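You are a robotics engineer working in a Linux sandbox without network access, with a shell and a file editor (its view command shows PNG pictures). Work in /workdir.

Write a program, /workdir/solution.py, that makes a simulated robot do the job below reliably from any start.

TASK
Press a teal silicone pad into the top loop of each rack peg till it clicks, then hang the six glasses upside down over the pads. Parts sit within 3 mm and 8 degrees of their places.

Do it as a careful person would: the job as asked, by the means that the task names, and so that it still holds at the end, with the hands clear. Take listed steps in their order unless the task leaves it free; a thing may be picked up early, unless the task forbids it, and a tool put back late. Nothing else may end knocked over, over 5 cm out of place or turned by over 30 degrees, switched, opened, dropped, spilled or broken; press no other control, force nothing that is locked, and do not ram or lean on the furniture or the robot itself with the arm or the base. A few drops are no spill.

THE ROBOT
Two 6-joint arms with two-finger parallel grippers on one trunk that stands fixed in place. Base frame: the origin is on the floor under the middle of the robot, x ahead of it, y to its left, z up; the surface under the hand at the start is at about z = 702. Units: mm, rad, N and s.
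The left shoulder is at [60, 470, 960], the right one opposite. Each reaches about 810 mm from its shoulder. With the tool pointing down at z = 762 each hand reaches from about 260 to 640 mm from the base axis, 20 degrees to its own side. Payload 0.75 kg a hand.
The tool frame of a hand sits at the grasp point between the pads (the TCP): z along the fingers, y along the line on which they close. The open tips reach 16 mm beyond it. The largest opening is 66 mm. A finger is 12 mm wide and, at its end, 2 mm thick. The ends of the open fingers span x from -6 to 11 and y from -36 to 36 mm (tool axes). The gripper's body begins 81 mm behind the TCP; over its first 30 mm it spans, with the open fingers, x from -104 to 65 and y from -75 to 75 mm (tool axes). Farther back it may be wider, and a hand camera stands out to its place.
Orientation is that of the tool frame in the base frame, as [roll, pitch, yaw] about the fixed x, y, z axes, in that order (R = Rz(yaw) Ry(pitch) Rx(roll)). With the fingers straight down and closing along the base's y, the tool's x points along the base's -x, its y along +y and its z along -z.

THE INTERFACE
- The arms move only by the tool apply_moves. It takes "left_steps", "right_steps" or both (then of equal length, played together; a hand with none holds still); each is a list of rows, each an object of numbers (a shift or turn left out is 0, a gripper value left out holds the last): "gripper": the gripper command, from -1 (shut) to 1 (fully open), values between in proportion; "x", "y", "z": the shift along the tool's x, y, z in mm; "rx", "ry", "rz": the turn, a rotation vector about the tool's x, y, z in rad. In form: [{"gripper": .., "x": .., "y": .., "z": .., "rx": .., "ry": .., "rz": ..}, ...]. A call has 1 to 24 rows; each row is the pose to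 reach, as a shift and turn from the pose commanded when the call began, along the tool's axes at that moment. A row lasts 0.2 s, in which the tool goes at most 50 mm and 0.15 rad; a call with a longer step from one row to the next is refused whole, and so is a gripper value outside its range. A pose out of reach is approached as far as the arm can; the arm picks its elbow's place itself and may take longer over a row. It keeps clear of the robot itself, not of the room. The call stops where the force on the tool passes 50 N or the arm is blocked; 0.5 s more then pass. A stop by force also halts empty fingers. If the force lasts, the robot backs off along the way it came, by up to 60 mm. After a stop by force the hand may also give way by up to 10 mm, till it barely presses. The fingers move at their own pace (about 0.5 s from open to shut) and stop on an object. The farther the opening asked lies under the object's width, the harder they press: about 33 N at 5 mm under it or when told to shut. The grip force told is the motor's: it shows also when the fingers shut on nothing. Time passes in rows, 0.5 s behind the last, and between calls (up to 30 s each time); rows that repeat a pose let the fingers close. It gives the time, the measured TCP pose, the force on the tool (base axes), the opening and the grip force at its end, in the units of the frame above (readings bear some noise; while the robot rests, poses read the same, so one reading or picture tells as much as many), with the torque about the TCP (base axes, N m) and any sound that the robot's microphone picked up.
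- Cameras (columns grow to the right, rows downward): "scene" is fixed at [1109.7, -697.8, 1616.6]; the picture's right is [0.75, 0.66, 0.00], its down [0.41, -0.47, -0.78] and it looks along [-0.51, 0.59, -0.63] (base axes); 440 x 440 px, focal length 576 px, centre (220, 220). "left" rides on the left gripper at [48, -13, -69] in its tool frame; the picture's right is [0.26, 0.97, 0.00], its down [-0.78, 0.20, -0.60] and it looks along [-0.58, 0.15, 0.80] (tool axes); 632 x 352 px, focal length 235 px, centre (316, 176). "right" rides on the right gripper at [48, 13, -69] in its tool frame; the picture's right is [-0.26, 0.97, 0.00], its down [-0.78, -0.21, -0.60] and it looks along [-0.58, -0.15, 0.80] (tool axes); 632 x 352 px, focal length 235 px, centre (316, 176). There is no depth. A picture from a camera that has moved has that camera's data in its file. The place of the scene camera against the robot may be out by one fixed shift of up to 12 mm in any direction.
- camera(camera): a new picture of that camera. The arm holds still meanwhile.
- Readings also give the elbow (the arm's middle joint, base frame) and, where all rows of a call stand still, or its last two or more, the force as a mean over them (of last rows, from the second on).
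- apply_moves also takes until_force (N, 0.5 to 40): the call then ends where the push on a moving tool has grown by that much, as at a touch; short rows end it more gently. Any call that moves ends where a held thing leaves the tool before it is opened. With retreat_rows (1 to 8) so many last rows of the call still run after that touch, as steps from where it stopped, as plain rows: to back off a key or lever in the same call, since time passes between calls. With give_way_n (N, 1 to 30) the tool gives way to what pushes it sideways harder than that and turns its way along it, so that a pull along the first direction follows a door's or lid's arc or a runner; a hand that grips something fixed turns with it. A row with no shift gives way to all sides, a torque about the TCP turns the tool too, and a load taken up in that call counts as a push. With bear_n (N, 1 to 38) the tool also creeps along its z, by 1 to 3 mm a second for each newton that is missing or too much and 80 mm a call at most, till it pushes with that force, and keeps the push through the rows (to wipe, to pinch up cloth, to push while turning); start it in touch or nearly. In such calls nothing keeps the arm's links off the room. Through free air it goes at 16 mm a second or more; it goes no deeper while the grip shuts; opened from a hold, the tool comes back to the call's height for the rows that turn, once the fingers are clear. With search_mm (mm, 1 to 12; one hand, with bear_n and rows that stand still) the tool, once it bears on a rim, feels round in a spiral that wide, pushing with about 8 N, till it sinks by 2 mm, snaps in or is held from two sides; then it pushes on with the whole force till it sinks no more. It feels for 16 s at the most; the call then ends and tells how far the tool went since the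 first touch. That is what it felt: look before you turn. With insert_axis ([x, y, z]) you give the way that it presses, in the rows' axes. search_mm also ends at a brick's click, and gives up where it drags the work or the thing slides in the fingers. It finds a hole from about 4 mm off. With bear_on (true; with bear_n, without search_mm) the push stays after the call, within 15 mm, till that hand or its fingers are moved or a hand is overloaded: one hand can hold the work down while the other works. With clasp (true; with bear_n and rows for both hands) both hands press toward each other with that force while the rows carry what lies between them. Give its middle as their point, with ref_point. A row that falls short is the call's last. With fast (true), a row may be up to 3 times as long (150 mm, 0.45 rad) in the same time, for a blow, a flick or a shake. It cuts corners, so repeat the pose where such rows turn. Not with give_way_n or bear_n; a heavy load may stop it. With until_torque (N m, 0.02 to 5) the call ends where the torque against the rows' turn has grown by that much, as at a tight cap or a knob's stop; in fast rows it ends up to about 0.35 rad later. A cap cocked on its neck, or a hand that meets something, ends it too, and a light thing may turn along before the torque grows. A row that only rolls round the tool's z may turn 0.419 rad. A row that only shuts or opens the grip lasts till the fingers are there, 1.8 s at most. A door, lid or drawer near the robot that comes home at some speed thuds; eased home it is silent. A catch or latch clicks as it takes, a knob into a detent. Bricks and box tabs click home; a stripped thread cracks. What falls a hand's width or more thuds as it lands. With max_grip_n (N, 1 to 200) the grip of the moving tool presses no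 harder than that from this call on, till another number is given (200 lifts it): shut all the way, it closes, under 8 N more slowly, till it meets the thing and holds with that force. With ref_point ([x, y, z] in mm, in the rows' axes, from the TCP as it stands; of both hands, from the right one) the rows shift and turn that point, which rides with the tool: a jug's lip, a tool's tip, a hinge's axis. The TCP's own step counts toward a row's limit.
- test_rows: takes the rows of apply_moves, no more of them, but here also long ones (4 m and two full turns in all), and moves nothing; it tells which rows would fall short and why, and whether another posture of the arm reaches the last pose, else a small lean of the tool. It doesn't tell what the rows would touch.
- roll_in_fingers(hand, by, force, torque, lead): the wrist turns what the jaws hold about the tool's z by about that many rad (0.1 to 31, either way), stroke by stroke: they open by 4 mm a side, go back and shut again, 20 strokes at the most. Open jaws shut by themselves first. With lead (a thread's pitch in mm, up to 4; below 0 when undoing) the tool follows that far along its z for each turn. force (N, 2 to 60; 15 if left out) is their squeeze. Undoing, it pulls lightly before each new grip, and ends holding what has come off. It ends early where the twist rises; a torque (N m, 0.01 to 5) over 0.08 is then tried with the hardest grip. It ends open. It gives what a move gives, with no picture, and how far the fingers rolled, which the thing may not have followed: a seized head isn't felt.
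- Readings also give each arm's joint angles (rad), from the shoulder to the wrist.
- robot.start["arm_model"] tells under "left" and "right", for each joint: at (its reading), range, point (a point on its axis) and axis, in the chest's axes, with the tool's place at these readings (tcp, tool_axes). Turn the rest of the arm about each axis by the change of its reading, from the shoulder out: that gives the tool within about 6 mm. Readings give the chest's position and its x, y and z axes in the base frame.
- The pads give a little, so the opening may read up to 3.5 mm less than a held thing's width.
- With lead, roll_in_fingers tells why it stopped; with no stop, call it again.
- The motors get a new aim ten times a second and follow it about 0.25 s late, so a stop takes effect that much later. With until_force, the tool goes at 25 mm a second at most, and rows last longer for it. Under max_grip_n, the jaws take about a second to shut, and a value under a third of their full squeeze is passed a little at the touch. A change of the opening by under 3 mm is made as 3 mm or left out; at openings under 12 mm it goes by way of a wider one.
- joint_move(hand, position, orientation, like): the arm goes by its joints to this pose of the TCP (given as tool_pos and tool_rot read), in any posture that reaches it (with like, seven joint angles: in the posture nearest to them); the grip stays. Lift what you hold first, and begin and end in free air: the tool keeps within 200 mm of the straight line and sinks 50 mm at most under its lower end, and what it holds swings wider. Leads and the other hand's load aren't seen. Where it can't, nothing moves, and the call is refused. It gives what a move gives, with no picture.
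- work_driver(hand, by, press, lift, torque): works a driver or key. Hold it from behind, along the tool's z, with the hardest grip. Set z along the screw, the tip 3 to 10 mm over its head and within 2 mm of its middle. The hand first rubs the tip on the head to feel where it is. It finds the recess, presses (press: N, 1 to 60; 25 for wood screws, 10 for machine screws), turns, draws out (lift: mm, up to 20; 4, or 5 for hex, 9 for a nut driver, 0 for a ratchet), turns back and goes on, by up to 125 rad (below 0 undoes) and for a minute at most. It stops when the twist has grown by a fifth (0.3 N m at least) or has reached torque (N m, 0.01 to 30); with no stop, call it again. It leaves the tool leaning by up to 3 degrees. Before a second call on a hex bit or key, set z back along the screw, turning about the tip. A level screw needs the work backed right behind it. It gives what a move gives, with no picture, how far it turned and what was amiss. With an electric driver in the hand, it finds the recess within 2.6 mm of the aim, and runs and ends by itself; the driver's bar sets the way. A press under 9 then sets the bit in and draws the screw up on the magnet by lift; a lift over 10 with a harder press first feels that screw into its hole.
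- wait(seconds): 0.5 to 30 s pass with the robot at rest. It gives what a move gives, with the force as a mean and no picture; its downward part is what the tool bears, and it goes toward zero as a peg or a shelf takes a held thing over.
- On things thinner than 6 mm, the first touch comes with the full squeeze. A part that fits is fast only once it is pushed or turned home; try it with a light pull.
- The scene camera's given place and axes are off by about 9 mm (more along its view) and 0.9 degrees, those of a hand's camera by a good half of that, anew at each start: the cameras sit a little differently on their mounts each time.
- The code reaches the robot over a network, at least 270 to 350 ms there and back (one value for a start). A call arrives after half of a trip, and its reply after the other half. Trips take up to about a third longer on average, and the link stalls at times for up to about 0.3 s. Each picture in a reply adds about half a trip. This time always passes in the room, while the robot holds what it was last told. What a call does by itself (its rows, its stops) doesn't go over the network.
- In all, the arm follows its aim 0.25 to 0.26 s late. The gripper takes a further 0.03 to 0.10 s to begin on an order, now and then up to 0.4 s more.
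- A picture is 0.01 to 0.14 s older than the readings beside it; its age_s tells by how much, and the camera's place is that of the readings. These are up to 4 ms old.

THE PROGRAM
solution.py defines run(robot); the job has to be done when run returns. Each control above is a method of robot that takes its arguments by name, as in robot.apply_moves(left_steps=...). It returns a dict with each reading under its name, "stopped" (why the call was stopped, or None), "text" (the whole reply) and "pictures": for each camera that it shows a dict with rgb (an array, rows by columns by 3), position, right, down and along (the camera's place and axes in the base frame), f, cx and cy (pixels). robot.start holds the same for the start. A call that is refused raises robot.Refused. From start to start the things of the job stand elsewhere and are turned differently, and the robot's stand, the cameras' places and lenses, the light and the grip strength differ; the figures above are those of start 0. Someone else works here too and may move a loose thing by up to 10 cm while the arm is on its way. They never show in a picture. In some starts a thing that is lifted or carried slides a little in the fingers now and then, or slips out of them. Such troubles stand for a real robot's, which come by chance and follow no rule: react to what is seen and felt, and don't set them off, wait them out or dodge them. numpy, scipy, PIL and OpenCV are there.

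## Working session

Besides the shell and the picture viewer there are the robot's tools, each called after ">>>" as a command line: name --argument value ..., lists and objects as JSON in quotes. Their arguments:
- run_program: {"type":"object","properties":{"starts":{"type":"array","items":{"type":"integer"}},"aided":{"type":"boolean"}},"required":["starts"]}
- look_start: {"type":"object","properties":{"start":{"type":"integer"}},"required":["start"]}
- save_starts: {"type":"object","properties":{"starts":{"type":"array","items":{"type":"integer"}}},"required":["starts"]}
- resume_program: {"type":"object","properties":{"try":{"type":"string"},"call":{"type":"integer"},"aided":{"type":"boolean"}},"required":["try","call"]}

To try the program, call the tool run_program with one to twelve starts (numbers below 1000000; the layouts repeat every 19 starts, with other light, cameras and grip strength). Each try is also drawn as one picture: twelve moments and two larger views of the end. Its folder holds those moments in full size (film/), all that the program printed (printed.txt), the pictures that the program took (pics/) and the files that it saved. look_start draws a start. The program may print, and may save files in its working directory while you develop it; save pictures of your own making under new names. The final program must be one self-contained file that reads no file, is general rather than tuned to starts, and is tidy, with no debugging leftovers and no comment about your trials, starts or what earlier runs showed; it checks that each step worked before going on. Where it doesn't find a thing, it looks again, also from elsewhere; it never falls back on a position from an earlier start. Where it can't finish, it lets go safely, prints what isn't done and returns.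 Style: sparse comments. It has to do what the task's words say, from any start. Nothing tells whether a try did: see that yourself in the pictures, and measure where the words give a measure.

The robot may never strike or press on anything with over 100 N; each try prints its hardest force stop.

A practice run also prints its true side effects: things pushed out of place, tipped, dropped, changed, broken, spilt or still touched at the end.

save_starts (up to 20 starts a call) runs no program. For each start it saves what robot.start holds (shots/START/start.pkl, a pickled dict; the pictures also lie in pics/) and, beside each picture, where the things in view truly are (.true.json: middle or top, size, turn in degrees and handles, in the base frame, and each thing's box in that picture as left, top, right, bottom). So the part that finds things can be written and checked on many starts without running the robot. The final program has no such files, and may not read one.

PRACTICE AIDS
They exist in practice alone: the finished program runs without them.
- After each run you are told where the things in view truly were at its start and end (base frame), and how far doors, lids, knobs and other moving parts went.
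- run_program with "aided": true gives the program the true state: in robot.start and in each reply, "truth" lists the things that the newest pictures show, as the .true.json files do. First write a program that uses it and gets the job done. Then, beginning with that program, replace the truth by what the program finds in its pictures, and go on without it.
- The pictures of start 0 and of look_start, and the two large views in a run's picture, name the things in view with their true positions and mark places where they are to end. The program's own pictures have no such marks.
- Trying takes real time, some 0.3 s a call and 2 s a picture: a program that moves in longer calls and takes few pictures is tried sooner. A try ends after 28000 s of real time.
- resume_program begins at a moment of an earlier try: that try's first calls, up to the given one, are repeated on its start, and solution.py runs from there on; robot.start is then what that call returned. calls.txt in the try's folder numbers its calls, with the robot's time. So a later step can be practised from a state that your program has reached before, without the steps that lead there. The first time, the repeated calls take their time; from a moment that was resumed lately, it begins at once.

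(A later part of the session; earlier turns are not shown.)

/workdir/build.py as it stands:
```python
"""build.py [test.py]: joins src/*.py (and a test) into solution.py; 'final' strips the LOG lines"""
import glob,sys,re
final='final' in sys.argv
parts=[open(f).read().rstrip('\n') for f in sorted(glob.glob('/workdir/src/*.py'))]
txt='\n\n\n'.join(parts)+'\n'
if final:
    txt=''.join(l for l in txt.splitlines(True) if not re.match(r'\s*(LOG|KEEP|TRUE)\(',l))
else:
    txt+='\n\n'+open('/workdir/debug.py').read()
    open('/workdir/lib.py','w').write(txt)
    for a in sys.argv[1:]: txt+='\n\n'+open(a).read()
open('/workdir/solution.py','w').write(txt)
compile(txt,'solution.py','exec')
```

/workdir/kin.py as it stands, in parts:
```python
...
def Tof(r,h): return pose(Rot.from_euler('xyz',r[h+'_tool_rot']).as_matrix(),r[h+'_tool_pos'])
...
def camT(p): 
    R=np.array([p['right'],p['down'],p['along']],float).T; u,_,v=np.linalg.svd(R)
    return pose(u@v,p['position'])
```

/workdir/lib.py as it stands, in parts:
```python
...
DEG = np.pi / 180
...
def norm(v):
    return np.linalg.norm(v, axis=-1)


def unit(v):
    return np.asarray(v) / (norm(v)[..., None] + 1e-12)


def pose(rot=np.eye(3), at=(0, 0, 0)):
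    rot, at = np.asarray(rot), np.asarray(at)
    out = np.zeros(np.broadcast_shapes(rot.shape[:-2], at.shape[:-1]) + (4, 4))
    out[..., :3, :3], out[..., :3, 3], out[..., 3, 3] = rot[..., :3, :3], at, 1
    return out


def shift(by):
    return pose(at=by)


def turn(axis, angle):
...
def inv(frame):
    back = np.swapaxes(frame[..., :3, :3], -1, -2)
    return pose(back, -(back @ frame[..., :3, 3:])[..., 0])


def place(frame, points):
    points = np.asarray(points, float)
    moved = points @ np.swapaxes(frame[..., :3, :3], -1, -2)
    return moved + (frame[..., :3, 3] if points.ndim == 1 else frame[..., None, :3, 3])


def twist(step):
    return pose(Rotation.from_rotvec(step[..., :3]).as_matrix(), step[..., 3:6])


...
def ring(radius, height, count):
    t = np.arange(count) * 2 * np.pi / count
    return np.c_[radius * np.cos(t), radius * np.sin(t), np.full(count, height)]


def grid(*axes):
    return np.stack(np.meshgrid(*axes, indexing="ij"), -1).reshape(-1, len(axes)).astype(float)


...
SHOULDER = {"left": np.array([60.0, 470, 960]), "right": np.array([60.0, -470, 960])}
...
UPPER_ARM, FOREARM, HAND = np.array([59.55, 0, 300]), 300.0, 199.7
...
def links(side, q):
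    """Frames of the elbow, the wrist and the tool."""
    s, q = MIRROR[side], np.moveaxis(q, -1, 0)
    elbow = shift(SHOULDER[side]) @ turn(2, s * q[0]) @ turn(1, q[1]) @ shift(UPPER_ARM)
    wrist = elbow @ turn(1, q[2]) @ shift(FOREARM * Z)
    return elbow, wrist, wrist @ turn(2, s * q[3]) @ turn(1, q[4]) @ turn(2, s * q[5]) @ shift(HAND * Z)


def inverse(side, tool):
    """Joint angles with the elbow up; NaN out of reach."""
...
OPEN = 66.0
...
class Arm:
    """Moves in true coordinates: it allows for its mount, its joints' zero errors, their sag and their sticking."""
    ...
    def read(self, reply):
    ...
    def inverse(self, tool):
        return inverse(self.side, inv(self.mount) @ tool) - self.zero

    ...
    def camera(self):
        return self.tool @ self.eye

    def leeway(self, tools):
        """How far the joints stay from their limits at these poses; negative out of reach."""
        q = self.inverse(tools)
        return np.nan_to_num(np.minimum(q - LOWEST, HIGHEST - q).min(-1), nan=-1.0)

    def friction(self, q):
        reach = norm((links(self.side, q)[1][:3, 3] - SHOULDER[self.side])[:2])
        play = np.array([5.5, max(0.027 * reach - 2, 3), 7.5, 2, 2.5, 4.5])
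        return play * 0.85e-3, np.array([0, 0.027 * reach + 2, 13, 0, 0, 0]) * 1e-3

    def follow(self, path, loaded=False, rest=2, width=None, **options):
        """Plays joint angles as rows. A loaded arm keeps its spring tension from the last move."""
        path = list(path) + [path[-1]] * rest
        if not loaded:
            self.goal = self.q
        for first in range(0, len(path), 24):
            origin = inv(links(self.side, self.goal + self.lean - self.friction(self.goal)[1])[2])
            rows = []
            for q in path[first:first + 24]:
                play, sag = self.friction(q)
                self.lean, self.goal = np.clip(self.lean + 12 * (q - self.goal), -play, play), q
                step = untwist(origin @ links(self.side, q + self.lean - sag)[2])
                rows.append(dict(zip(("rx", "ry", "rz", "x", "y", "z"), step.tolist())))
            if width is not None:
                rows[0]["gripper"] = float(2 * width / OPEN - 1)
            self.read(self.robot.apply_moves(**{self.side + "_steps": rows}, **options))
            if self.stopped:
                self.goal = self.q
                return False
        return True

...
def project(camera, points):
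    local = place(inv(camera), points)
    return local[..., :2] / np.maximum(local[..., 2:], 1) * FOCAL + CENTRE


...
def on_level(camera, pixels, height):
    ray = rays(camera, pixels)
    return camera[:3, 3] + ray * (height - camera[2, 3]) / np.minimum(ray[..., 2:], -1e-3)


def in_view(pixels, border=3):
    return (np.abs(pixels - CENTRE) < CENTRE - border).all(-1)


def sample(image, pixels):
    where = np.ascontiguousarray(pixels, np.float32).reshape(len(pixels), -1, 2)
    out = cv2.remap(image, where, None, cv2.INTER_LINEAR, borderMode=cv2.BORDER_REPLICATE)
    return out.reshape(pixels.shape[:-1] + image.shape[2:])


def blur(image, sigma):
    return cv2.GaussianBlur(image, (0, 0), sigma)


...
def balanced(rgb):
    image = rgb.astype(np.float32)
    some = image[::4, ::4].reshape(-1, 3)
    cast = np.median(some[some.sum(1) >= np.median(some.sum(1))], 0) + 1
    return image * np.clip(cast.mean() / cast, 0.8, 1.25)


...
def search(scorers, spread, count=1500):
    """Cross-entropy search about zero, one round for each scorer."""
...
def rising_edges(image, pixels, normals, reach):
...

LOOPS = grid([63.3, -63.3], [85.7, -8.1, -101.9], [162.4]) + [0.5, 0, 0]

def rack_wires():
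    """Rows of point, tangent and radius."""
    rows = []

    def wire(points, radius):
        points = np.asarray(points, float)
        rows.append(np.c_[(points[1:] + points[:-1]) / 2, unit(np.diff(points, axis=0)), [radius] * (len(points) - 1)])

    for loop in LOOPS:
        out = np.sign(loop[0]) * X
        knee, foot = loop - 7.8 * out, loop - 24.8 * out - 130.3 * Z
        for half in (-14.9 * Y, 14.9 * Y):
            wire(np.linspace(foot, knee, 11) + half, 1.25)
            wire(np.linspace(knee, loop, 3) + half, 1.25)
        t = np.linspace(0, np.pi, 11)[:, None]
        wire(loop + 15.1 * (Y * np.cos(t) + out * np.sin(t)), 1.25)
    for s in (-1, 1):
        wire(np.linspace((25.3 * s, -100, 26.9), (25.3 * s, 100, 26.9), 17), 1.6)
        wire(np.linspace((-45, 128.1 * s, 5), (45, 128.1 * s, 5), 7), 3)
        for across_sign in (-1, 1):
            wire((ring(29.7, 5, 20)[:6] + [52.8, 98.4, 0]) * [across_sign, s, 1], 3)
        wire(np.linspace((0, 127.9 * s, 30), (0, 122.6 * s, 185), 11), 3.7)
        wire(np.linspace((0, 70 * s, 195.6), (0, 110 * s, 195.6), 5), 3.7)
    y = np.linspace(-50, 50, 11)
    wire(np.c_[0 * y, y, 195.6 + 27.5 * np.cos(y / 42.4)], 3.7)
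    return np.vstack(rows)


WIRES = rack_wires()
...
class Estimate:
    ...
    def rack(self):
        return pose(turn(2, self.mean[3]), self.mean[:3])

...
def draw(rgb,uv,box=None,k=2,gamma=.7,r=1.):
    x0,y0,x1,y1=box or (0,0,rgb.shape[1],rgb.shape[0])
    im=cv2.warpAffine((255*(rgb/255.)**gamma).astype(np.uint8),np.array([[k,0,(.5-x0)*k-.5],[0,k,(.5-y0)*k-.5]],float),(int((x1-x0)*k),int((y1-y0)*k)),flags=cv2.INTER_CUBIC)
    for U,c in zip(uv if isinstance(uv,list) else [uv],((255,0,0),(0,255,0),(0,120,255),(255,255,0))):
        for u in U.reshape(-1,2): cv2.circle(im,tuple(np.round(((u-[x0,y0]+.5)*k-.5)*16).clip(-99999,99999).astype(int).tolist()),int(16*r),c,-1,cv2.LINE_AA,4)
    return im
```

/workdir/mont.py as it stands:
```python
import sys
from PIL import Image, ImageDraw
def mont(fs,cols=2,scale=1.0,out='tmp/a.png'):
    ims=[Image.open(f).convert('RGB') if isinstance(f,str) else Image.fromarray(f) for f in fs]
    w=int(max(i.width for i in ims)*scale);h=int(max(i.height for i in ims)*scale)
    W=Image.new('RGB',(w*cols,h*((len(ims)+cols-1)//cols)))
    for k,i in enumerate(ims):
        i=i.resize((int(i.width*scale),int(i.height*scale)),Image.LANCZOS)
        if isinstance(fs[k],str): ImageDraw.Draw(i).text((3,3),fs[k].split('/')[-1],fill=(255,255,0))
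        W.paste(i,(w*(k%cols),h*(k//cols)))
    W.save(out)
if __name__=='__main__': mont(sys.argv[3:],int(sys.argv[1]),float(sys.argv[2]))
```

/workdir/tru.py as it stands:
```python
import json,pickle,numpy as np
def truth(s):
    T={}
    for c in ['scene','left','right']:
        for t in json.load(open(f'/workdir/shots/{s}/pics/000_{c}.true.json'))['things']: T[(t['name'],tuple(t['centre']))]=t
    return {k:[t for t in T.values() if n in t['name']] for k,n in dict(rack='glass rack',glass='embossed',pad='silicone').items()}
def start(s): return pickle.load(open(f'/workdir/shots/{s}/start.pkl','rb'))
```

View /workdir/tmp/b.png

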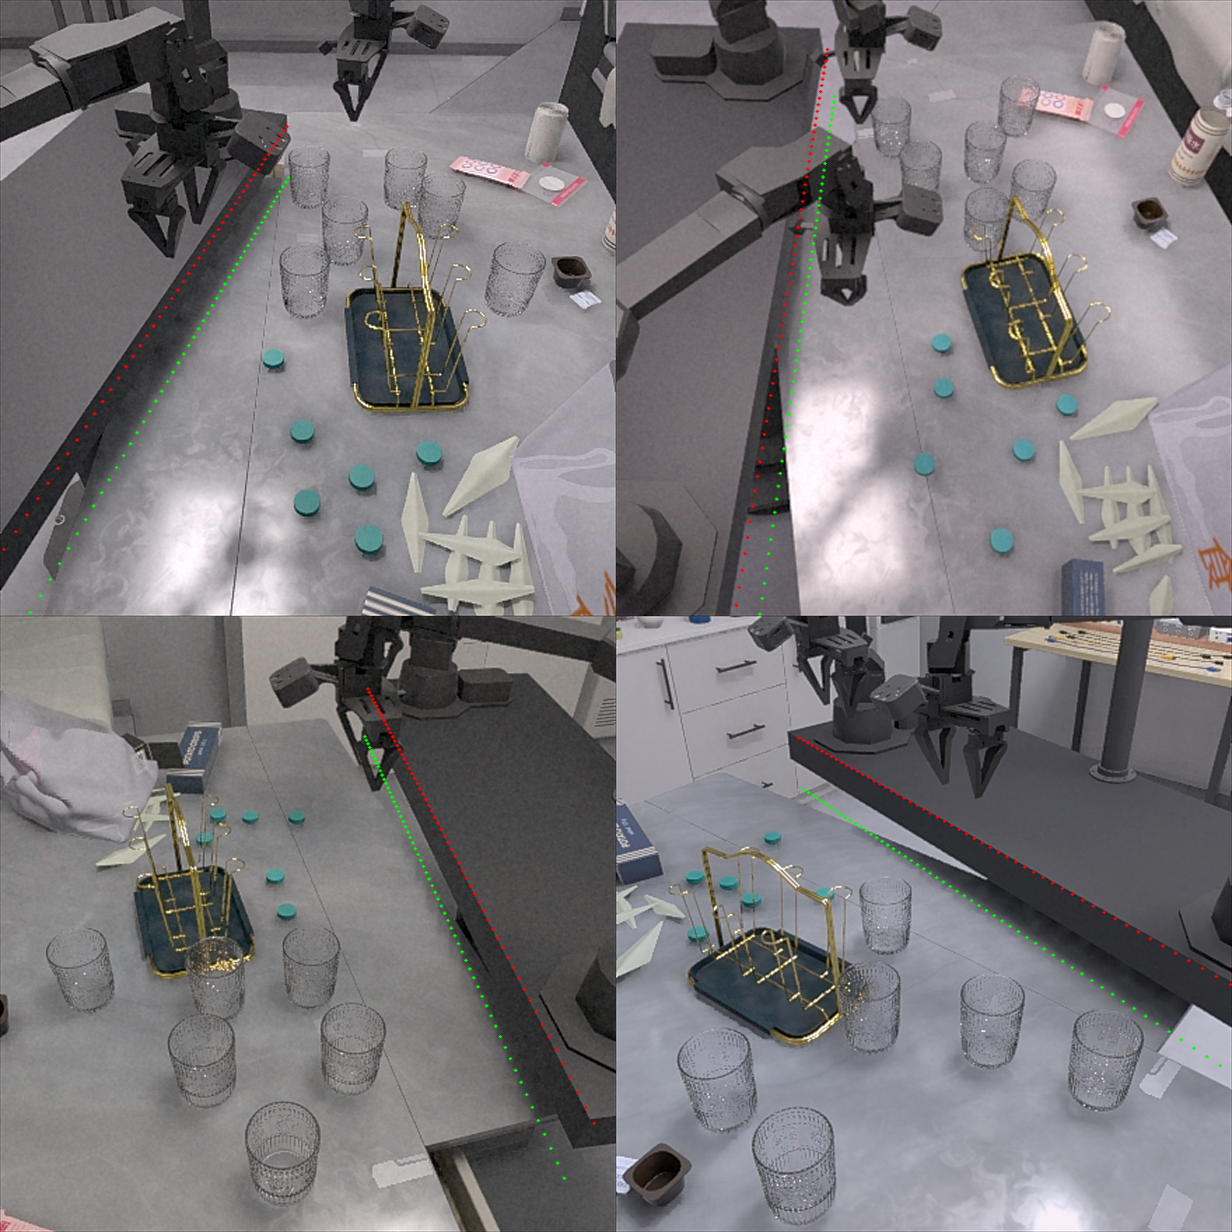

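```bash
cd /workdir && python - <<'E'
p='src/d_rack.py'; s=open(p).read()
s=s.replace('[162.4])','[164.8])').replace('26.9)','29.3)').replace('128.1 * s, 5)','128.1 * s, 7.4)').replace('ring(29.7, 5, 20)','ring(29.7, 7.4, 20)').replace('195.6','198')
open(p,'w').write(s)
p='src/b_arm.py'; s=open(p).read()
s=s.replace('''    def follow(self, path, loaded=False, rest=2, width=None, **options):''','''    def follow(self, path, loaded=False, rest=2, width=None, **options):''')
s=s.replace('self.lean + 12 * (q - self.goal)','self.lean + play * (q - self.goal) / 0.002').replace('return play * 0.85e-3','return play * 0.8e-3').replace('7.5, 2, 2.5, 4.5])','6.5, 1, 1, 4.5])')
open(p,'w').write(s)
E
cat > src/e_pad.py <<'E'
# ---- Pads: the origin is the middle of the cap's top, z points away from the plug

PAD_RADIUS, PAD_CAP, PAD_HEIGHT = 16.8, 10.0, 15.8


def teal(rgb):
    r, g, b = blur(balanced(rgb), 0.7).transpose(2, 0, 1)
    return (np.minimum(g, b + 0.1 * g) - r - np.maximum(b - g, 0)) / (g + 18)


def finger_mask(eye, width, grow=5):
    mask = np.zeros((352, 632), np.uint8)
    for s in (-1, 1):
        corners = [(x, s * y, 18.5 - t) for t in (0, 30, 60) for x in (7.8 + 0.203 * t, -2 - 0.362 * t)
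                   for y in (width / 2 + 0.101 * t, width / 2 + 2 + 0.437 * t)]
        corners += [(x, s * (width / 2 + y), -60) for x in (-30, 15) for y in (8, 42)]
        cv2.fillConvexPoly(mask, cv2.convexHull(np.int32(np.clip(project(eye, corners), -3000, 3000))), 1)
    return cv2.dilate(mask, np.ones((2 * grow + 1,) * 2, np.uint8)) > 0


def pad_points(size):
    return size * np.vstack([ring(PAD_RADIUS, -0.3, 48), ring(PAD_RADIUS, -PAD_CAP, 48)])


def spot_pads(rgb, camera, table, size):
    """Places of teal patches if they lay on the table, and their areas as shares of a whole pad's."""
    mask = cv2.morphologyEx(np.uint8(teal(rgb) > 0.28), cv2.MORPH_OPEN, np.ones((2, 2), np.uint8), anchor=(0, 0))
    labels, count = ndimage.label(cv2.morphologyEx(mask, cv2.MORPH_CLOSE, np.ones((5, 5), np.uint8)))
    found = []
    for patch in (np.argwhere((labels == k + 1))[:, ::-1] + 1 for k in range(count)):
        spot = on_level(camera, patch.mean(0), table + PAD_HEIGHT * size)
        if len(patch) < 25 or norm(spot - camera[:3, 3]) > 800:
            continue
        for _ in range(3):
            m = cv2.moments(cv2.convexHull(np.float32(project(camera, spot + pad_points(size)))))
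            drift = patch.mean(0) - np.array([m["m10"], m["m01"]]) / m["m00"]
            spot = on_level(camera, project(camera, spot) + drift, spot[2])
        if len(patch) > 0.3 * m["m00"]:
            found.append((spot, len(patch) / m["m00"]))
    return found


def fit_pad(rgb, camera, hidden, guess, spread, size):
    """Fits a pad's outline. Returns its pose and the share of the unhidden outline that fits."""
    colour, points, spread = teal(rgb), pad_points(size), np.asarray(spread, float)
    inside = np.float32(np.where(hidden, 0, np.clip((colour - 0.28) * 8, -1, 1)))
    core = np.vstack([ring(r * size, h * size, 16) for r in (8, 15) for h in (-1.5, -8.5)])
    step = search([lambda d, s=s: sample(blur(inside, s), project(camera, place(guess @ twist(d), core))).mean(1)
                   - 0.003 * norm(d / spread) ** 2 for s in (6, 4, 2)], spread, 500)
    for reach in (10, 6, 3, 2):
        pixels = project(camera, place(guess @ twist(step), points))
        hull = cv2.convexHull(np.float32(pixels), returnPoints=False)[:, 0]
        pixels = pixels[hull]
        normals = unit(unit(np.roll(pixels, -1, 0) - pixels) + unit(pixels - np.roll(pixels, 1, 0)))[:, ::-1] * [1, -1]
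        clear = in_view(pixels, 5) & (sample(np.float32(hidden), pixels[None])[0] < 0.5)
        found, seen = rising_edges(80 - 80 * colour, pixels, normals, reach)
        use = found & clear

        def misfit(d):
            gaps = ((project(camera, place(guess @ twist(d), points[hull])) - seen) * normals).sum(1)
            return np.r_[gaps[use], d / spread]

        fit = least_squares(misfit, step, loss="soft_l1", f_scale=reach / 4, x_scale=spread, ftol=1e-4)
        step = fit.x
    return guess @ twist(step), (np.abs(fit.fun[:-6]) < 1.2).sum() / max(clear.sum(), 15)
E
cat > src/g_room.py <<'E'
# ---- Keeping clear of things

HAND_BOXES = np.array([[[-22, -75, -105], [22, 75, -81]], [[-35, -35, -230], [35, 35, -81]],
                       [[25, -35, -105], [66, 35, -62]], [[-105, -30, -125], [-25, 30, -82]]], float)
PLATFORM_FRONT, PLATFORM_TOP = 182.0, 835.0
RACK_POINTS = np.vstack([WIRES[:, :3], grid([-88, 88], np.arange(-105, 106, 15), [15]),
                         grid(np.arange(-70, 71, 14), [-128, 128], [15]), grid([0], [-120, -60, 60, 120], [200])])
GLASS_POINTS = np.vstack([ring(34.25 + 0.07 * h, h, 18) for h in (7, 30, 55, 80, 104)] + [ring(28, 0, 12)])


def hand_corners(width):
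    boxes = [grid(*box.T) for box in HAND_BOXES]
    return np.vstack(boxes + [grid([-2, 8], [-width / 2 - 2, width / 2 + 2], [17])])


def hand_distance(local, width):
    """Roughly how far points, given in the tool's frame, lie from the hand."""
    x, y, t = local[..., 0], np.abs(local[..., 1]) - width / 2, 18.5 - local[..., 2]
    nearest = np.maximum.reduce([x - 7.8 - 0.203 * t, -2 - 0.362 * t - x, 0.101 * t - y, y - 2 - 0.437 * t,
                                 1.5 - t, t - 85])
    for low, high in HAND_BOXES:
        out = np.maximum(low - local, local - high)
        nearest = np.minimum(nearest, np.maximum(np.maximum(out[..., 0], out[..., 1]), out[..., 2]))
    return nearest


def clearance(arm, qs, points, table, width=OPEN, glass=None):
    """The least distance of hand, forearm and held glass from the points, the table and the robot's platform."""
    elbow, wrist, tool = (arm.mount @ frame for frame in links(arm.side, qs + arm.zero))
    corners = place(tool, hand_corners(width))
    body = corners[:, :-4] if glass is None else np.hstack([corners, place(tool @ glass, GLASS_POINTS[::3])])
    stand = np.hstack([body, corners[:, -4:]])
    least = np.minimum(body[..., 2].min(1) - table,
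                       np.maximum(stand[..., 0] - PLATFORM_FRONT, stand[..., 2] - PLATFORM_TOP).min(1))
    base = stand - SHOULDER[arm.side]
    least = np.minimum(least, np.maximum(norm(base[..., :2]) - 80, base[..., 2] - 50).min(1))
    points = points[cKDTree(place(tool, -130 * Z)).query(points)[0] < 300]
    if len(points):
        least = np.minimum(least, hand_distance(place(inv(tool), points), width).min(1))
        local = place(inv(wrist), points)
        local[..., 2] -= np.clip(local[..., 2], -FOREARM, 0)
        least = np.minimum(least, norm(local).min(1) - 38)
        if glass is not None:
            local = place(inv(tool @ glass), points)
            least = np.minimum(least, np.maximum(norm(local[..., :2]) - 42, np.abs(local[..., 2] - 52) - 52).min(1))
    return least
E
cat > t/o4.py <<'E'
import sys; sys.path.insert(0,'/workdir')
from lib import *
from tru import start
class R: pass
r=R(); r.start=start(0); a=Arm(r,'right'); table=712
def grip_on_foot(lean=20*DEG,t=50,depth=13): return shift([-2-.362*t,0,18.5-t])@turn(1,-lean)@shift(-depth*Z)
G=grip_on_foot(); print(G)
spins=np.arange(0,360,10)*DEG
for psi in (10,-10,-30,-50,-70,-90):
  for d in (430,460,490):
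    az=42*DEG; rack=pose(turn(2,psi*DEG),SHOULDER['right']*[1,1,0]+[d*np.cos(az),d*np.sin(az),table]); row=[]
    H=[rack@shift(l+22*Z)@turn(0,np.pi) for l in LOOPS]
    for i in range(6):
        pts=np.vstack([place(rack,RACK_POINTS)]+[place(H[j],GLASS_POINTS) for j in range(6) if j!=i])
        T=H[i]@turn(2,spins)@inv(G); ok=(a.leeway(T)>.05)&(a.leeway(shift(110*Z)@T)>.03)
        c=clearance(a,a.inverse(T[ok]),pts,table) if ok.any() else np.array([-99.])
        row.append('%2d/%3.0f'%((c>4).sum(),c.max()))
    print(psi,d,row)
E
python build.py && time python t/o4.py
```

```text
[[  0.94   0.    -0.34 -15.65]
 [  0.     1.     0.     0.  ]
 [  0.34   0.     0.94 -43.72]
 [  0.     0.     0.     1.  ]]
10 430 [' 1/  6', ' 1/  4', ' 2/  6', ' 1/  6', ' 0/  4', ' 2/  6']
10 460 [' 0/  1', ' 1/  4', ' 2/  6', ' 1/  6', ' 0/  4', ' 2/  6']
10 490 [' 0/  1', ' 1/  4', ' 2/  6', ' 1/  6', ' 0/  4', ' 2/  6']
-10 430 [' 1/  6', ' 1/  4', ' 2/  6', ' 1/  6', ' 0/  4', ' 2/  6']
-10 460 [' 0/  1', ' 1/  4', ' 2/  6', ' 1/  6', ' 0/  4', ' 2/  6']
-10 490 [' 0/ -1', ' 1/  4', ' 2/  6', ' 1/  6', ' 0/  4', ' 2/  6']
-30 430 [' 1/  6', ' 1/  4', ' 2/  6', ' 1/  6', ' 0/  4', ' 2/  6']
-30 460 [' 1/  6', ' 1/  4', ' 2/  6', ' 1/  6', ' 0/  4', ' 2/  6']
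-30 490 [' 0/ -3', ' 1/  4', ' 2/  6', ' 1/  6', ' 0/  4', ' 2/  6']
-50 430 [' 1/  6', ' 1/  4', ' 2/  6', ' 1/  6', ' 0/  4', ' 2/  6']
-50 460 [' 1/  6', ' 1/  4', ' 2/  6', ' 1/  6', ' 0/  4', ' 2/  6']
-50 490 [' 1/  6', ' 1/  4', ' 2/  6', ' 0/  2', ' 0/  4', ' 2/  6']
-70 430 [' 1/  6', ' 1/  4', ' 2/  6', ' 1/  6', ' 0/  4', ' 2/  6']
-70 460 [' 1/  6', ' 1/  4', ' 2/  6', ' 1/  6', ' 0/  4', ' 2/  6']
-70 490 [' 1/  6', ' 0/  3', ' 2/  6', ' 0/ -4', ' 0/  4', ' 2/  6']
-90 430 [' 1/  6', ' 1/  4', ' 2/  6', ' 1/  6', ' 0/  4', ' 2/  6']
-90 460 [' 1/  6', ' 1/  4', ' 2/  6', ' 0/  1', ' 0/  4', ' 2/  6']
-90 490 [' 1/  6', ' 1/  4', ' 2/  6', ' 0/ -1', ' 0/  4', ' 2/  6']
real	0m0.882s
user	0m0.879s
sys	0m0.119s
```

```bash
cd /workdir && python - <<E
from lib import *
from mont import mont
from tru import start
from kin import camT,Tof
o=[]
for s,h in ((2,'left'),(6,'right'),(21,'left'),(25,'right')):
    r=start(s); p=r['pictures']['scene']; C=camT(p); T=Tof(r,h)
    def pr(P): l=place(inv(C)@T,P); return l[:,:2]/l[:,2:]*p['f']+219.5
    c=pr(np.array([[-20,0,-60.]]))[0].astype(int)
    o.append(draw(p['rgb'],[pr(grid(*b.T)) for b in HAND_BOXES[[2,3]]]+[pr(hand_corners(66)[-4:])],(c[0]-50,c[1]-45,c[0]+50,c[1]+45),k=5,gamma=.5,r=2))
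mont(o,2)
E
```

```text
(no output)
```

View /workdir/tmp/a.png

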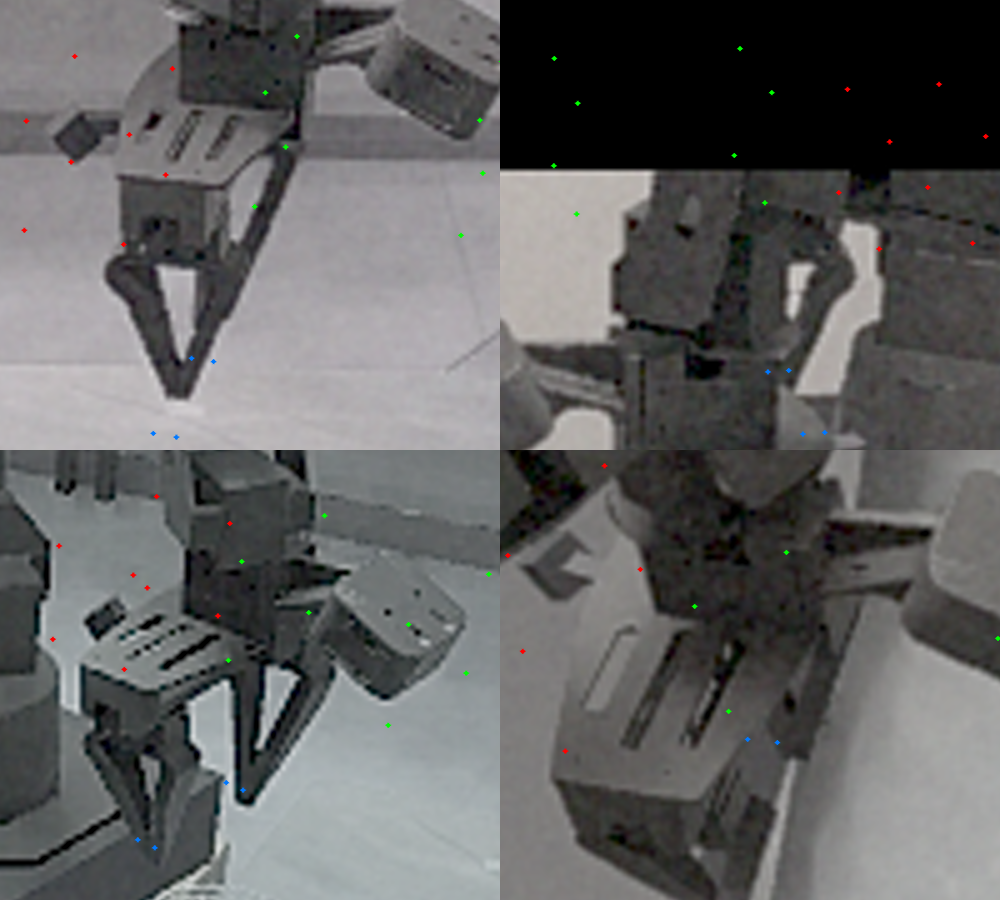

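```bash
cd /workdir && python - <<'E'
p='src/g_room.py'; s=open(p).read()
s=s.replace('''[[-22, -75, -105], [22, 75, -81]], [[-35, -35, -230], [35, 35, -81]],
                       [[25, -35, -105], [66, 35, -62]], [[-105, -30, -125], [-25, 30, -82]]]''','''[[-21, -75, -108], [21, 75, -78]], [[-35, -35, -230], [35, 35, -100]],
                       [[20, -24, -90], [64, 24, -67]], [[-110, -24, -140], [-35, 24, -86]]]''').replace('y - 2 - 0.437 * t','y - 2 - 0.48 * t')
s=s.replace('1.5 - t, t - 85])','1.5 - t, t - 97, np.abs(x) - 26, y - 42])')
open(p,'w').write(s)
p='t/o4.py'; s=open(p).read()
s=s.replace('for j in range(6) if j!=i]','for j in range(6) if j!=i and (i%3!=1 or j%3==1)]').replace('(c>4)','(c>6)').replace('(10,-10,-30,-50,-70,-90)','(-10,-30,-50,-70)').replace('(430,460,490)','(440,470,500)')
s+='''
rack=pose(at=(350,-200,712)); H=[rack@shift(l+22*Z)@turn(0,np.pi) for l in LOOPS]
for lean,t,dep in ((20,50,13),(15,52,10),(25,48,14),(20,50,8)):
  G=grip_on_foot(lean*DEG,t,dep)
  for i in range(3):
    pts=np.vstack([place(rack,RACK_POINTS)]+[place(H[j],GLASS_POINTS) for j in range(6) if j!=i and (i%3!=1 or j%3==1)])
    T=H[i]@turn(2,np.arange(120,241,10)*DEG)@inv(G); print(lean,dep,i,hand_distance(place(inv(T),pts),66).min(1).round())
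'''
open(p,'w').write(s)
E
python build.py && python t/o4.py
```

```text
[[  0.94   0.    -0.34 -15.65]
 [  0.     1.     0.     0.  ]
 [  0.34   0.     0.94 -43.72]
 [  0.     0.     0.     1.  ]]
-10 440 [' 0/  3', ' 5/  9', ' 0/  3', ' 0/  3', ' 5/  9', ' 0/  3']
-10 470 [' 0/ -0', ' 5/  9', ' 0/  3', ' 0/  3', ' 5/  9', ' 0/  3']
-10 500 [' 0/ -4', ' 4/  9', ' 0/  3', ' 0/  3', ' 5/  9', ' 0/  3']
-30 440 [' 0/  3', ' 5/  9', ' 0/  3', ' 0/  3', ' 5/  9', ' 0/  3']
-30 470 [' 0/  2', ' 5/  9', ' 0/  3', ' 0/  3', ' 5/  9', ' 0/  3']
-30 500 [' 0/ -5', ' 5/  9', ' 0/  3', ' 0/  3', ' 5/  9', ' 0/  3']
-50 440 [' 0/  3', ' 5/  9', ' 0/  3', ' 0/  3', ' 5/  9', ' 0/  3']
-50 470 [' 0/  3', ' 5/  9', ' 0/  3', ' 0/  3', ' 5/  9', ' 0/  3']
-50 500 [' 0/ -1', ' 5/  9', ' 0/  3', ' 0/ -3', ' 5/  9', ' 0/  3']
-70 440 [' 0/  3', ' 5/  9', ' 0/  3', ' 0/  3', ' 5/  9', ' 0/  3']
-70 470 [' 0/  3', ' 5/  9', ' 0/  3', ' 0/ -0', ' 5/  9', ' 0/  3']
-70 500 [' 0/  3', ' 5/  9', ' 0/  3', ' 0/ -7', ' 5/  9', ' 0/  3']
20 13 0 [-6. -4. -3. -3. -3. -1. -1. -0.  3.  2. -1. -2. -6.]
20 13 1 [-6. -7. -3.  2.  7.  8.  9.  9.  8.  5. -3. -9. -9.]
20 13 2 [-7. -6. -3.  3.  3. -0. -1. -1. -3. -3. -3. -6. -5.]
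15 10 0 [-7. -5. -5. -4. -4. -2. -1.  2.  4. -1. -5. -4. -6.]
15 10 1 [-6. -6. -8. -2.  2.  3.  3.  3.  3.  0. -5. -9. -7.]
15 10 2 [-8. -7. -4.  2.  4.  2. -1. -2. -4. -4. -5. -7. -8.]
25 14 0 [-4. -2. -2. -1. -2. -0. -1. -2.  4.  5.  2. -0. -4.]
25 14 1 [-8. -5.  1.  7. 14. 16. 17. 17. 11.  9. -0. -6. -8.]
25 14 2 [-5. -3.  0.  5.  4. -2. -1. -0. -2. -1. -2. -3. -2.]
20 8 0 [-4. -2. -4. -3. -1.  1.  1.  3.  5.  2. -2. -2. -4.]
20 8 1 [-10.  -8.  -4.   2.   9.  13.  14.  14.   9.   4.  -0.  -7. -11.]
20 8 2 [-5. -3. -1.  5.  5.  3.  1.  1. -1. -3. -4. -4. -6.]
```

```bash
cd /workdir && ls && ls src t && wc -l src/*.py t/*.py debug.py build.py && cat src/a_geometry.py src/b_arm.py
```

```text
__pycache__
ba0.py
ba1.py
ba2.py
ba3.py
build.py
debug.py
dev.py
fing.py
kin.py
lib.py
mont.py
pics
plot.py
rack.py
runs
shots
solution.py
src
star.py
start0
t
t1.py
t2.py
t3.py
tab.py
tmp
tru.py
zoom.py
src:
a_geometry.py
b_arm.py
c_image.py
d_rack.py
e_pad.py
g_room.py

t:
cal.py
e1.py
o1.py
o2.py
o3.py
o4.py
  125 src/a_geometry.py
  129 src/b_arm.py
  118 src/c_image.py
  182 src/d_rack.py
   65 src/e_pad.py
   46 src/g_room.py
   40 t/cal.py
   10 t/e1.py
   24 t/o1.py
   21 t/o2.py
    7 t/o3.py
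   25 t/o4.py
   45 debug.py
   13 build.py
  850 total
import itertools

import cv2
import numpy as np
from scipy import ndimage
from scipy.optimize import least_squares
from scipy.spatial import cKDTree
from scipy.spatial.transform import Rotation

DEG = np.pi / 180
X, Y, Z = np.eye(3)
SIDES = ("left", "right")


class Failed(Exception):
    pass


# ---- Geometry

def norm(v):
    return np.linalg.norm(v, axis=-1)


def unit(v):
    return np.asarray(v) / (norm(v)[..., None] + 1e-12)


def pose(rot=np.eye(3), at=(0, 0, 0)):
    rot, at = np.asarray(rot), np.asarray(at)
    out = np.zeros(np.broadcast_shapes(rot.shape[:-2], at.shape[:-1]) + (4, 4))
    out[..., :3, :3], out[..., :3, 3], out[..., 3, 3] = rot[..., :3, :3], at, 1
    return out


def shift(by):
    return pose(at=by)


def turn(axis, angle):
    out = np.zeros(np.shape(angle) + (4, 4))
    i, j = (axis + 1) % 3, (axis + 2) % 3
    out[..., axis, axis] = out[..., 3, 3] = 1
    out[..., i, i] = out[..., j, j] = np.cos(angle)
    out[..., j, i], out[..., i, j] = np.sin(angle), -np.sin(angle)
    return out


def inv(frame):
    back = np.swapaxes(frame[..., :3, :3], -1, -2)
    return pose(back, -(back @ frame[..., :3, 3:])[..., 0])


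def place(frame, points):
    points = np.asarray(points, float)
    moved = points @ np.swapaxes(frame[..., :3, :3], -1, -2)
    return moved + (frame[..., :3, 3] if points.ndim == 1 else frame[..., None, :3, 3])


def twist(step):
    return pose(Rotation.from_rotvec(step[..., :3]).as_matrix(), step[..., 3:6])


def untwist(frame):
    return np.concatenate([Rotation.from_matrix(frame[..., :3, :3]).as_rotvec(), frame[..., :3, 3]], -1)


def blend(a, b, share):
    return a @ twist(np.multiply.outer(share, untwist(inv(a) @ b)))


def aim(heading, dip, roll=0.0):
    """The tool points along heading, dip below the level; at roll 0 its camera is underneath."""
    return turn(2, heading) @ turn(1, np.pi / 2 + dip) @ turn(2, roll)


def frame_along(axis, at):
    side = unit(np.cross(Y if abs(axis[1]) < 0.9 else X, axis))
    return pose(np.c_[side, np.cross(axis, side), axis], at)


def heading_of(v):
    return np.arctan2(v[..., 1], v[..., 0])


def angle_between(a, b):
    return np.arccos(np.clip((unit(a) * unit(b)).sum(-1), -1, 1))


def ring(radius, height, count):
    t = np.arange(count) * 2 * np.pi / count
    return np.c_[radius * np.cos(t), radius * np.sin(t), np.full(count, height)]


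def grid(*axes):
    return np.stack(np.meshgrid(*axes, indexing="ij"), -1).reshape(-1, len(axes)).astype(float)


# ---- Kinematics

SHOULDER = {"left": np.array([60.0, 470, 960]), "right": np.array([60.0, -470, 960])}
MIRROR = {"left": -1, "right": 1}
UPPER_ARM, FOREARM, HAND = np.array([59.55, 0, 300]), 300.0, 199.7
LOWEST = np.array([-3.05, -1.815, 0.3, -3.05, 0.2, -3.05])
HIGHEST = np.array([3.05, 1.22, 3.1, 3.05, 2.199, 3.05])


def links(side, q):
    """Frames of the elbow, the wrist and the tool."""
    s, q = MIRROR[side], np.moveaxis(q, -1, 0)
    elbow = shift(SHOULDER[side]) @ turn(2, s * q[0]) @ turn(1, q[1]) @ shift(UPPER_ARM)
    wrist = elbow @ turn(1, q[2]) @ shift(FOREARM * Z)
    return elbow, wrist, wrist @ turn(2, s * q[3]) @ turn(1, q[4]) @ turn(2, s * q[5]) @ shift(HAND * Z)


def inverse(side, tool):
    """Joint angles with the elbow up; NaN out of reach."""
    s, upper, crook = MIRROR[side], norm(UPPER_ARM), np.arctan2(UPPER_ARM[0], UPPER_ARM[2])
    w = tool[..., :3, 3] - HAND * tool[..., :3, 2] - SHOULDER[side]
    cos = (norm(w) ** 2 - upper ** 2 - FOREARM ** 2) / (2 * upper * FOREARM)
    bend = np.arccos(np.where(np.abs(cos) <= 1, cos, np.nan))
    lift = np.arctan2(norm(w[..., :2]), w[..., 2]) - np.arctan2(FOREARM * np.sin(bend), upper + FOREARM * cos)
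    m = inv(turn(2, heading_of(w)) @ turn(1, lift + bend)) @ tool
    return np.stack([s * heading_of(w), lift - crook, bend + crook, s * np.arctan2(m[..., 1, 2], m[..., 0, 2]),
                     np.arccos(np.clip(m[..., 2, 2], -1, 1)), s * np.arctan2(m[..., 2, 1], -m[..., 2, 0])], -1)
# ---- Arms

OPEN = 66.0
TIP = np.array([2.8, 0, 16])


def nominal_eye(side):
    s = -MIRROR[side]
    u, _, v = np.linalg.svd([[0.256 * s, -0.7757, -0.5768], [0.967, 0.2054 * s, 0.1528 * s], [0, -0.5968, 0.8025]])
    return pose(u @ v, [48, -13.1 * s, -69.6 - 0.8 * s])


class Arm:
    """Moves in true coordinates: it allows for its mount, its joints' zero errors, their sag and their sticking."""

    def __init__(self, robot, side):
        self.robot, self.side = robot, side
        self.zero, self.mount, self.eye = np.zeros(6), np.eye(4), nominal_eye(side)
        self.lean = np.zeros(6)
        self.heard = ""
        self.read(robot.start)
        self.goal = self.q

    def read(self, reply):
        told = np.delete(reply[self.side + "_joint angles"], 2)
        tool = pose(Rotation.from_euler("xyz", reply[self.side + "_tool_rot"]).as_matrix(),
                    reply[self.side + "_tool_pos"])
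        fine = inverse(self.side, pose(blend(tool, links(self.side, told)[2], 0.5), tool[:3, 3]))
        self.q = fine if np.abs(fine - told).max() < 0.02 else told
        self.width = reply[self.side + "_width"]
        self.force = np.array(reply[self.side + "_force"])
        self.stopped = reply.get("stopped")
        self.heard += str(reply.get("heard", ""))

    def forward(self, q):
        return self.mount @ links(self.side, q + self.zero)[2]

    def inverse(self, tool):
        return inverse(self.side, inv(self.mount) @ tool) - self.zero

    @property
    def tool(self):
        return self.forward(self.q)

    @property
    def camera(self):
        return self.tool @ self.eye

    def leeway(self, tools):
        """How far the joints stay from their limits at these poses; negative out of reach."""
        q = self.inverse(tools)
        return np.nan_to_num(np.minimum(q - LOWEST, HIGHEST - q).min(-1), nan=-1.0)

    def friction(self, q):
        reach = norm((links(self.side, q)[1][:3, 3] - SHOULDER[self.side])[:2])
        play = np.array([5.5, max(0.027 * reach - 2, 3), 6.5, 1, 1, 4.5])
        return play * 0.8e-3, np.array([0, 0.027 * reach + 2, 13, 0, 0, 0]) * 1e-3

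    def follow(self, path, loaded=False, rest=2, width=None, **options):
        """Plays joint angles as rows. A loaded arm keeps its spring tension from the last move."""
        path = list(path) + [path[-1]] * rest
        if not loaded:
            self.goal = self.q
        for first in range(0, len(path), 24):
            origin = inv(links(self.side, self.goal + self.lean - self.friction(self.goal)[1])[2])
            rows = []
            for q in path[first:first + 24]:
                play, sag = self.friction(q)
                self.lean, self.goal = np.clip(self.lean + play * (q - self.goal) / 0.002, -play, play), q
                step = untwist(origin @ links(self.side, q + self.lean - sag)[2])
                rows.append(dict(zip(("rx", "ry", "rz", "x", "y", "z"), step.tolist())))
            if width is not None:
                rows[0]["gripper"] = float(2 * width / OPEN - 1)
            self.read(self.robot.apply_moves(**{self.side + "_steps": rows}, **options))
            if self.stopped:
                self.goal = self.q
                return False
        return True

    def pace(self, dense, speed):
        """Rows along a finely sampled joint path, eased at both ends; speed in mm/s."""
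        if not np.abs(np.diff(dense, axis=0)).max() < 0.6:
            raise Failed(f"the {self.side} arm can't reach")
        tools = self.forward(dense)
        steps = untwist(inv(tools[:-1]) @ tools[1:])
        along = np.r_[0, np.cumsum(np.maximum(norm(steps[:, 3:]), 340 * norm(steps[:, :3])) + 1e-6)]
        for count in itertools.count(1):
            rate = np.minimum(np.minimum(np.arange(1, count + 1), np.arange(count, 0, -1)) / 3, 1)
            if rate.sum() * speed * 0.2 >= along[-1]:
                at = np.cumsum(rate) / rate.sum() * along[-1]
                return np.stack([np.interp(at, along, joint) for joint in dense.T], -1)

    def straight(self, *tools):
        return np.vstack([self.inverse(blend(a, b, np.linspace(0, 1, 16))) for a, b in zip(tools, tools[1:])])

    def curved(self, *tools):
        stops = [self.q] + [self.inverse(tool) for tool in tools]
        return np.vstack([np.linspace(a, b, 24) for a, b in zip(stops, stops[1:])])

    def line(self, *tools, speed=120, loaded=False, **options):
        start = self.forward(self.goal if loaded else self.q)
        return self.follow(self.pace(self.straight(start, *tools), speed), loaded, **options)

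    def swing(self, *tools, speed=200, **options):
        return self.follow(self.pace(self.curved(*tools), speed), **options)

    def settle(self, tool, within=0.8, point=TIP, tries=6):
        """Brings a point of the tool to its place; the wrist, which sticks least, does the last bit."""
        target = place(tool, point)
        for left in range(tries, -1, -1):
            now = self.tool
            miss = target - place(now, point)
            LOG('    settle', miss @ now[:3, :3]) if VERBOSE else 0
            if norm(miss @ now[:3, :3] / within) < 1 or not left:
                break
            if norm(miss) > 4 or norm(untwist(inv(now) @ tool)[:3]) > 1.5 * DEG:
                self.line(tool, speed=40)
            else:
                ease = 1e-3 * np.array([0.25, 0.12, 0.2, 1, 1, 0.1])
                rates = (place(self.forward(self.q + np.diag(ease)), point) - place(now, point)).T
                self.follow([self.q + ease * (rates.T @ np.linalg.solve(rates @ rates.T + 2e-4 * np.eye(3), miss))])
        return norm(miss)

    def grip(self, width, force=200, loaded=False):
        self.follow([self.goal if loaded else self.q], loaded, 3, width, max_grip_n=force)
        return self.width

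    def picture(self):
        return np.asarray(self.robot.camera(camera=self.side)["pictures"][self.side]["rgb"], np.uint8)
```

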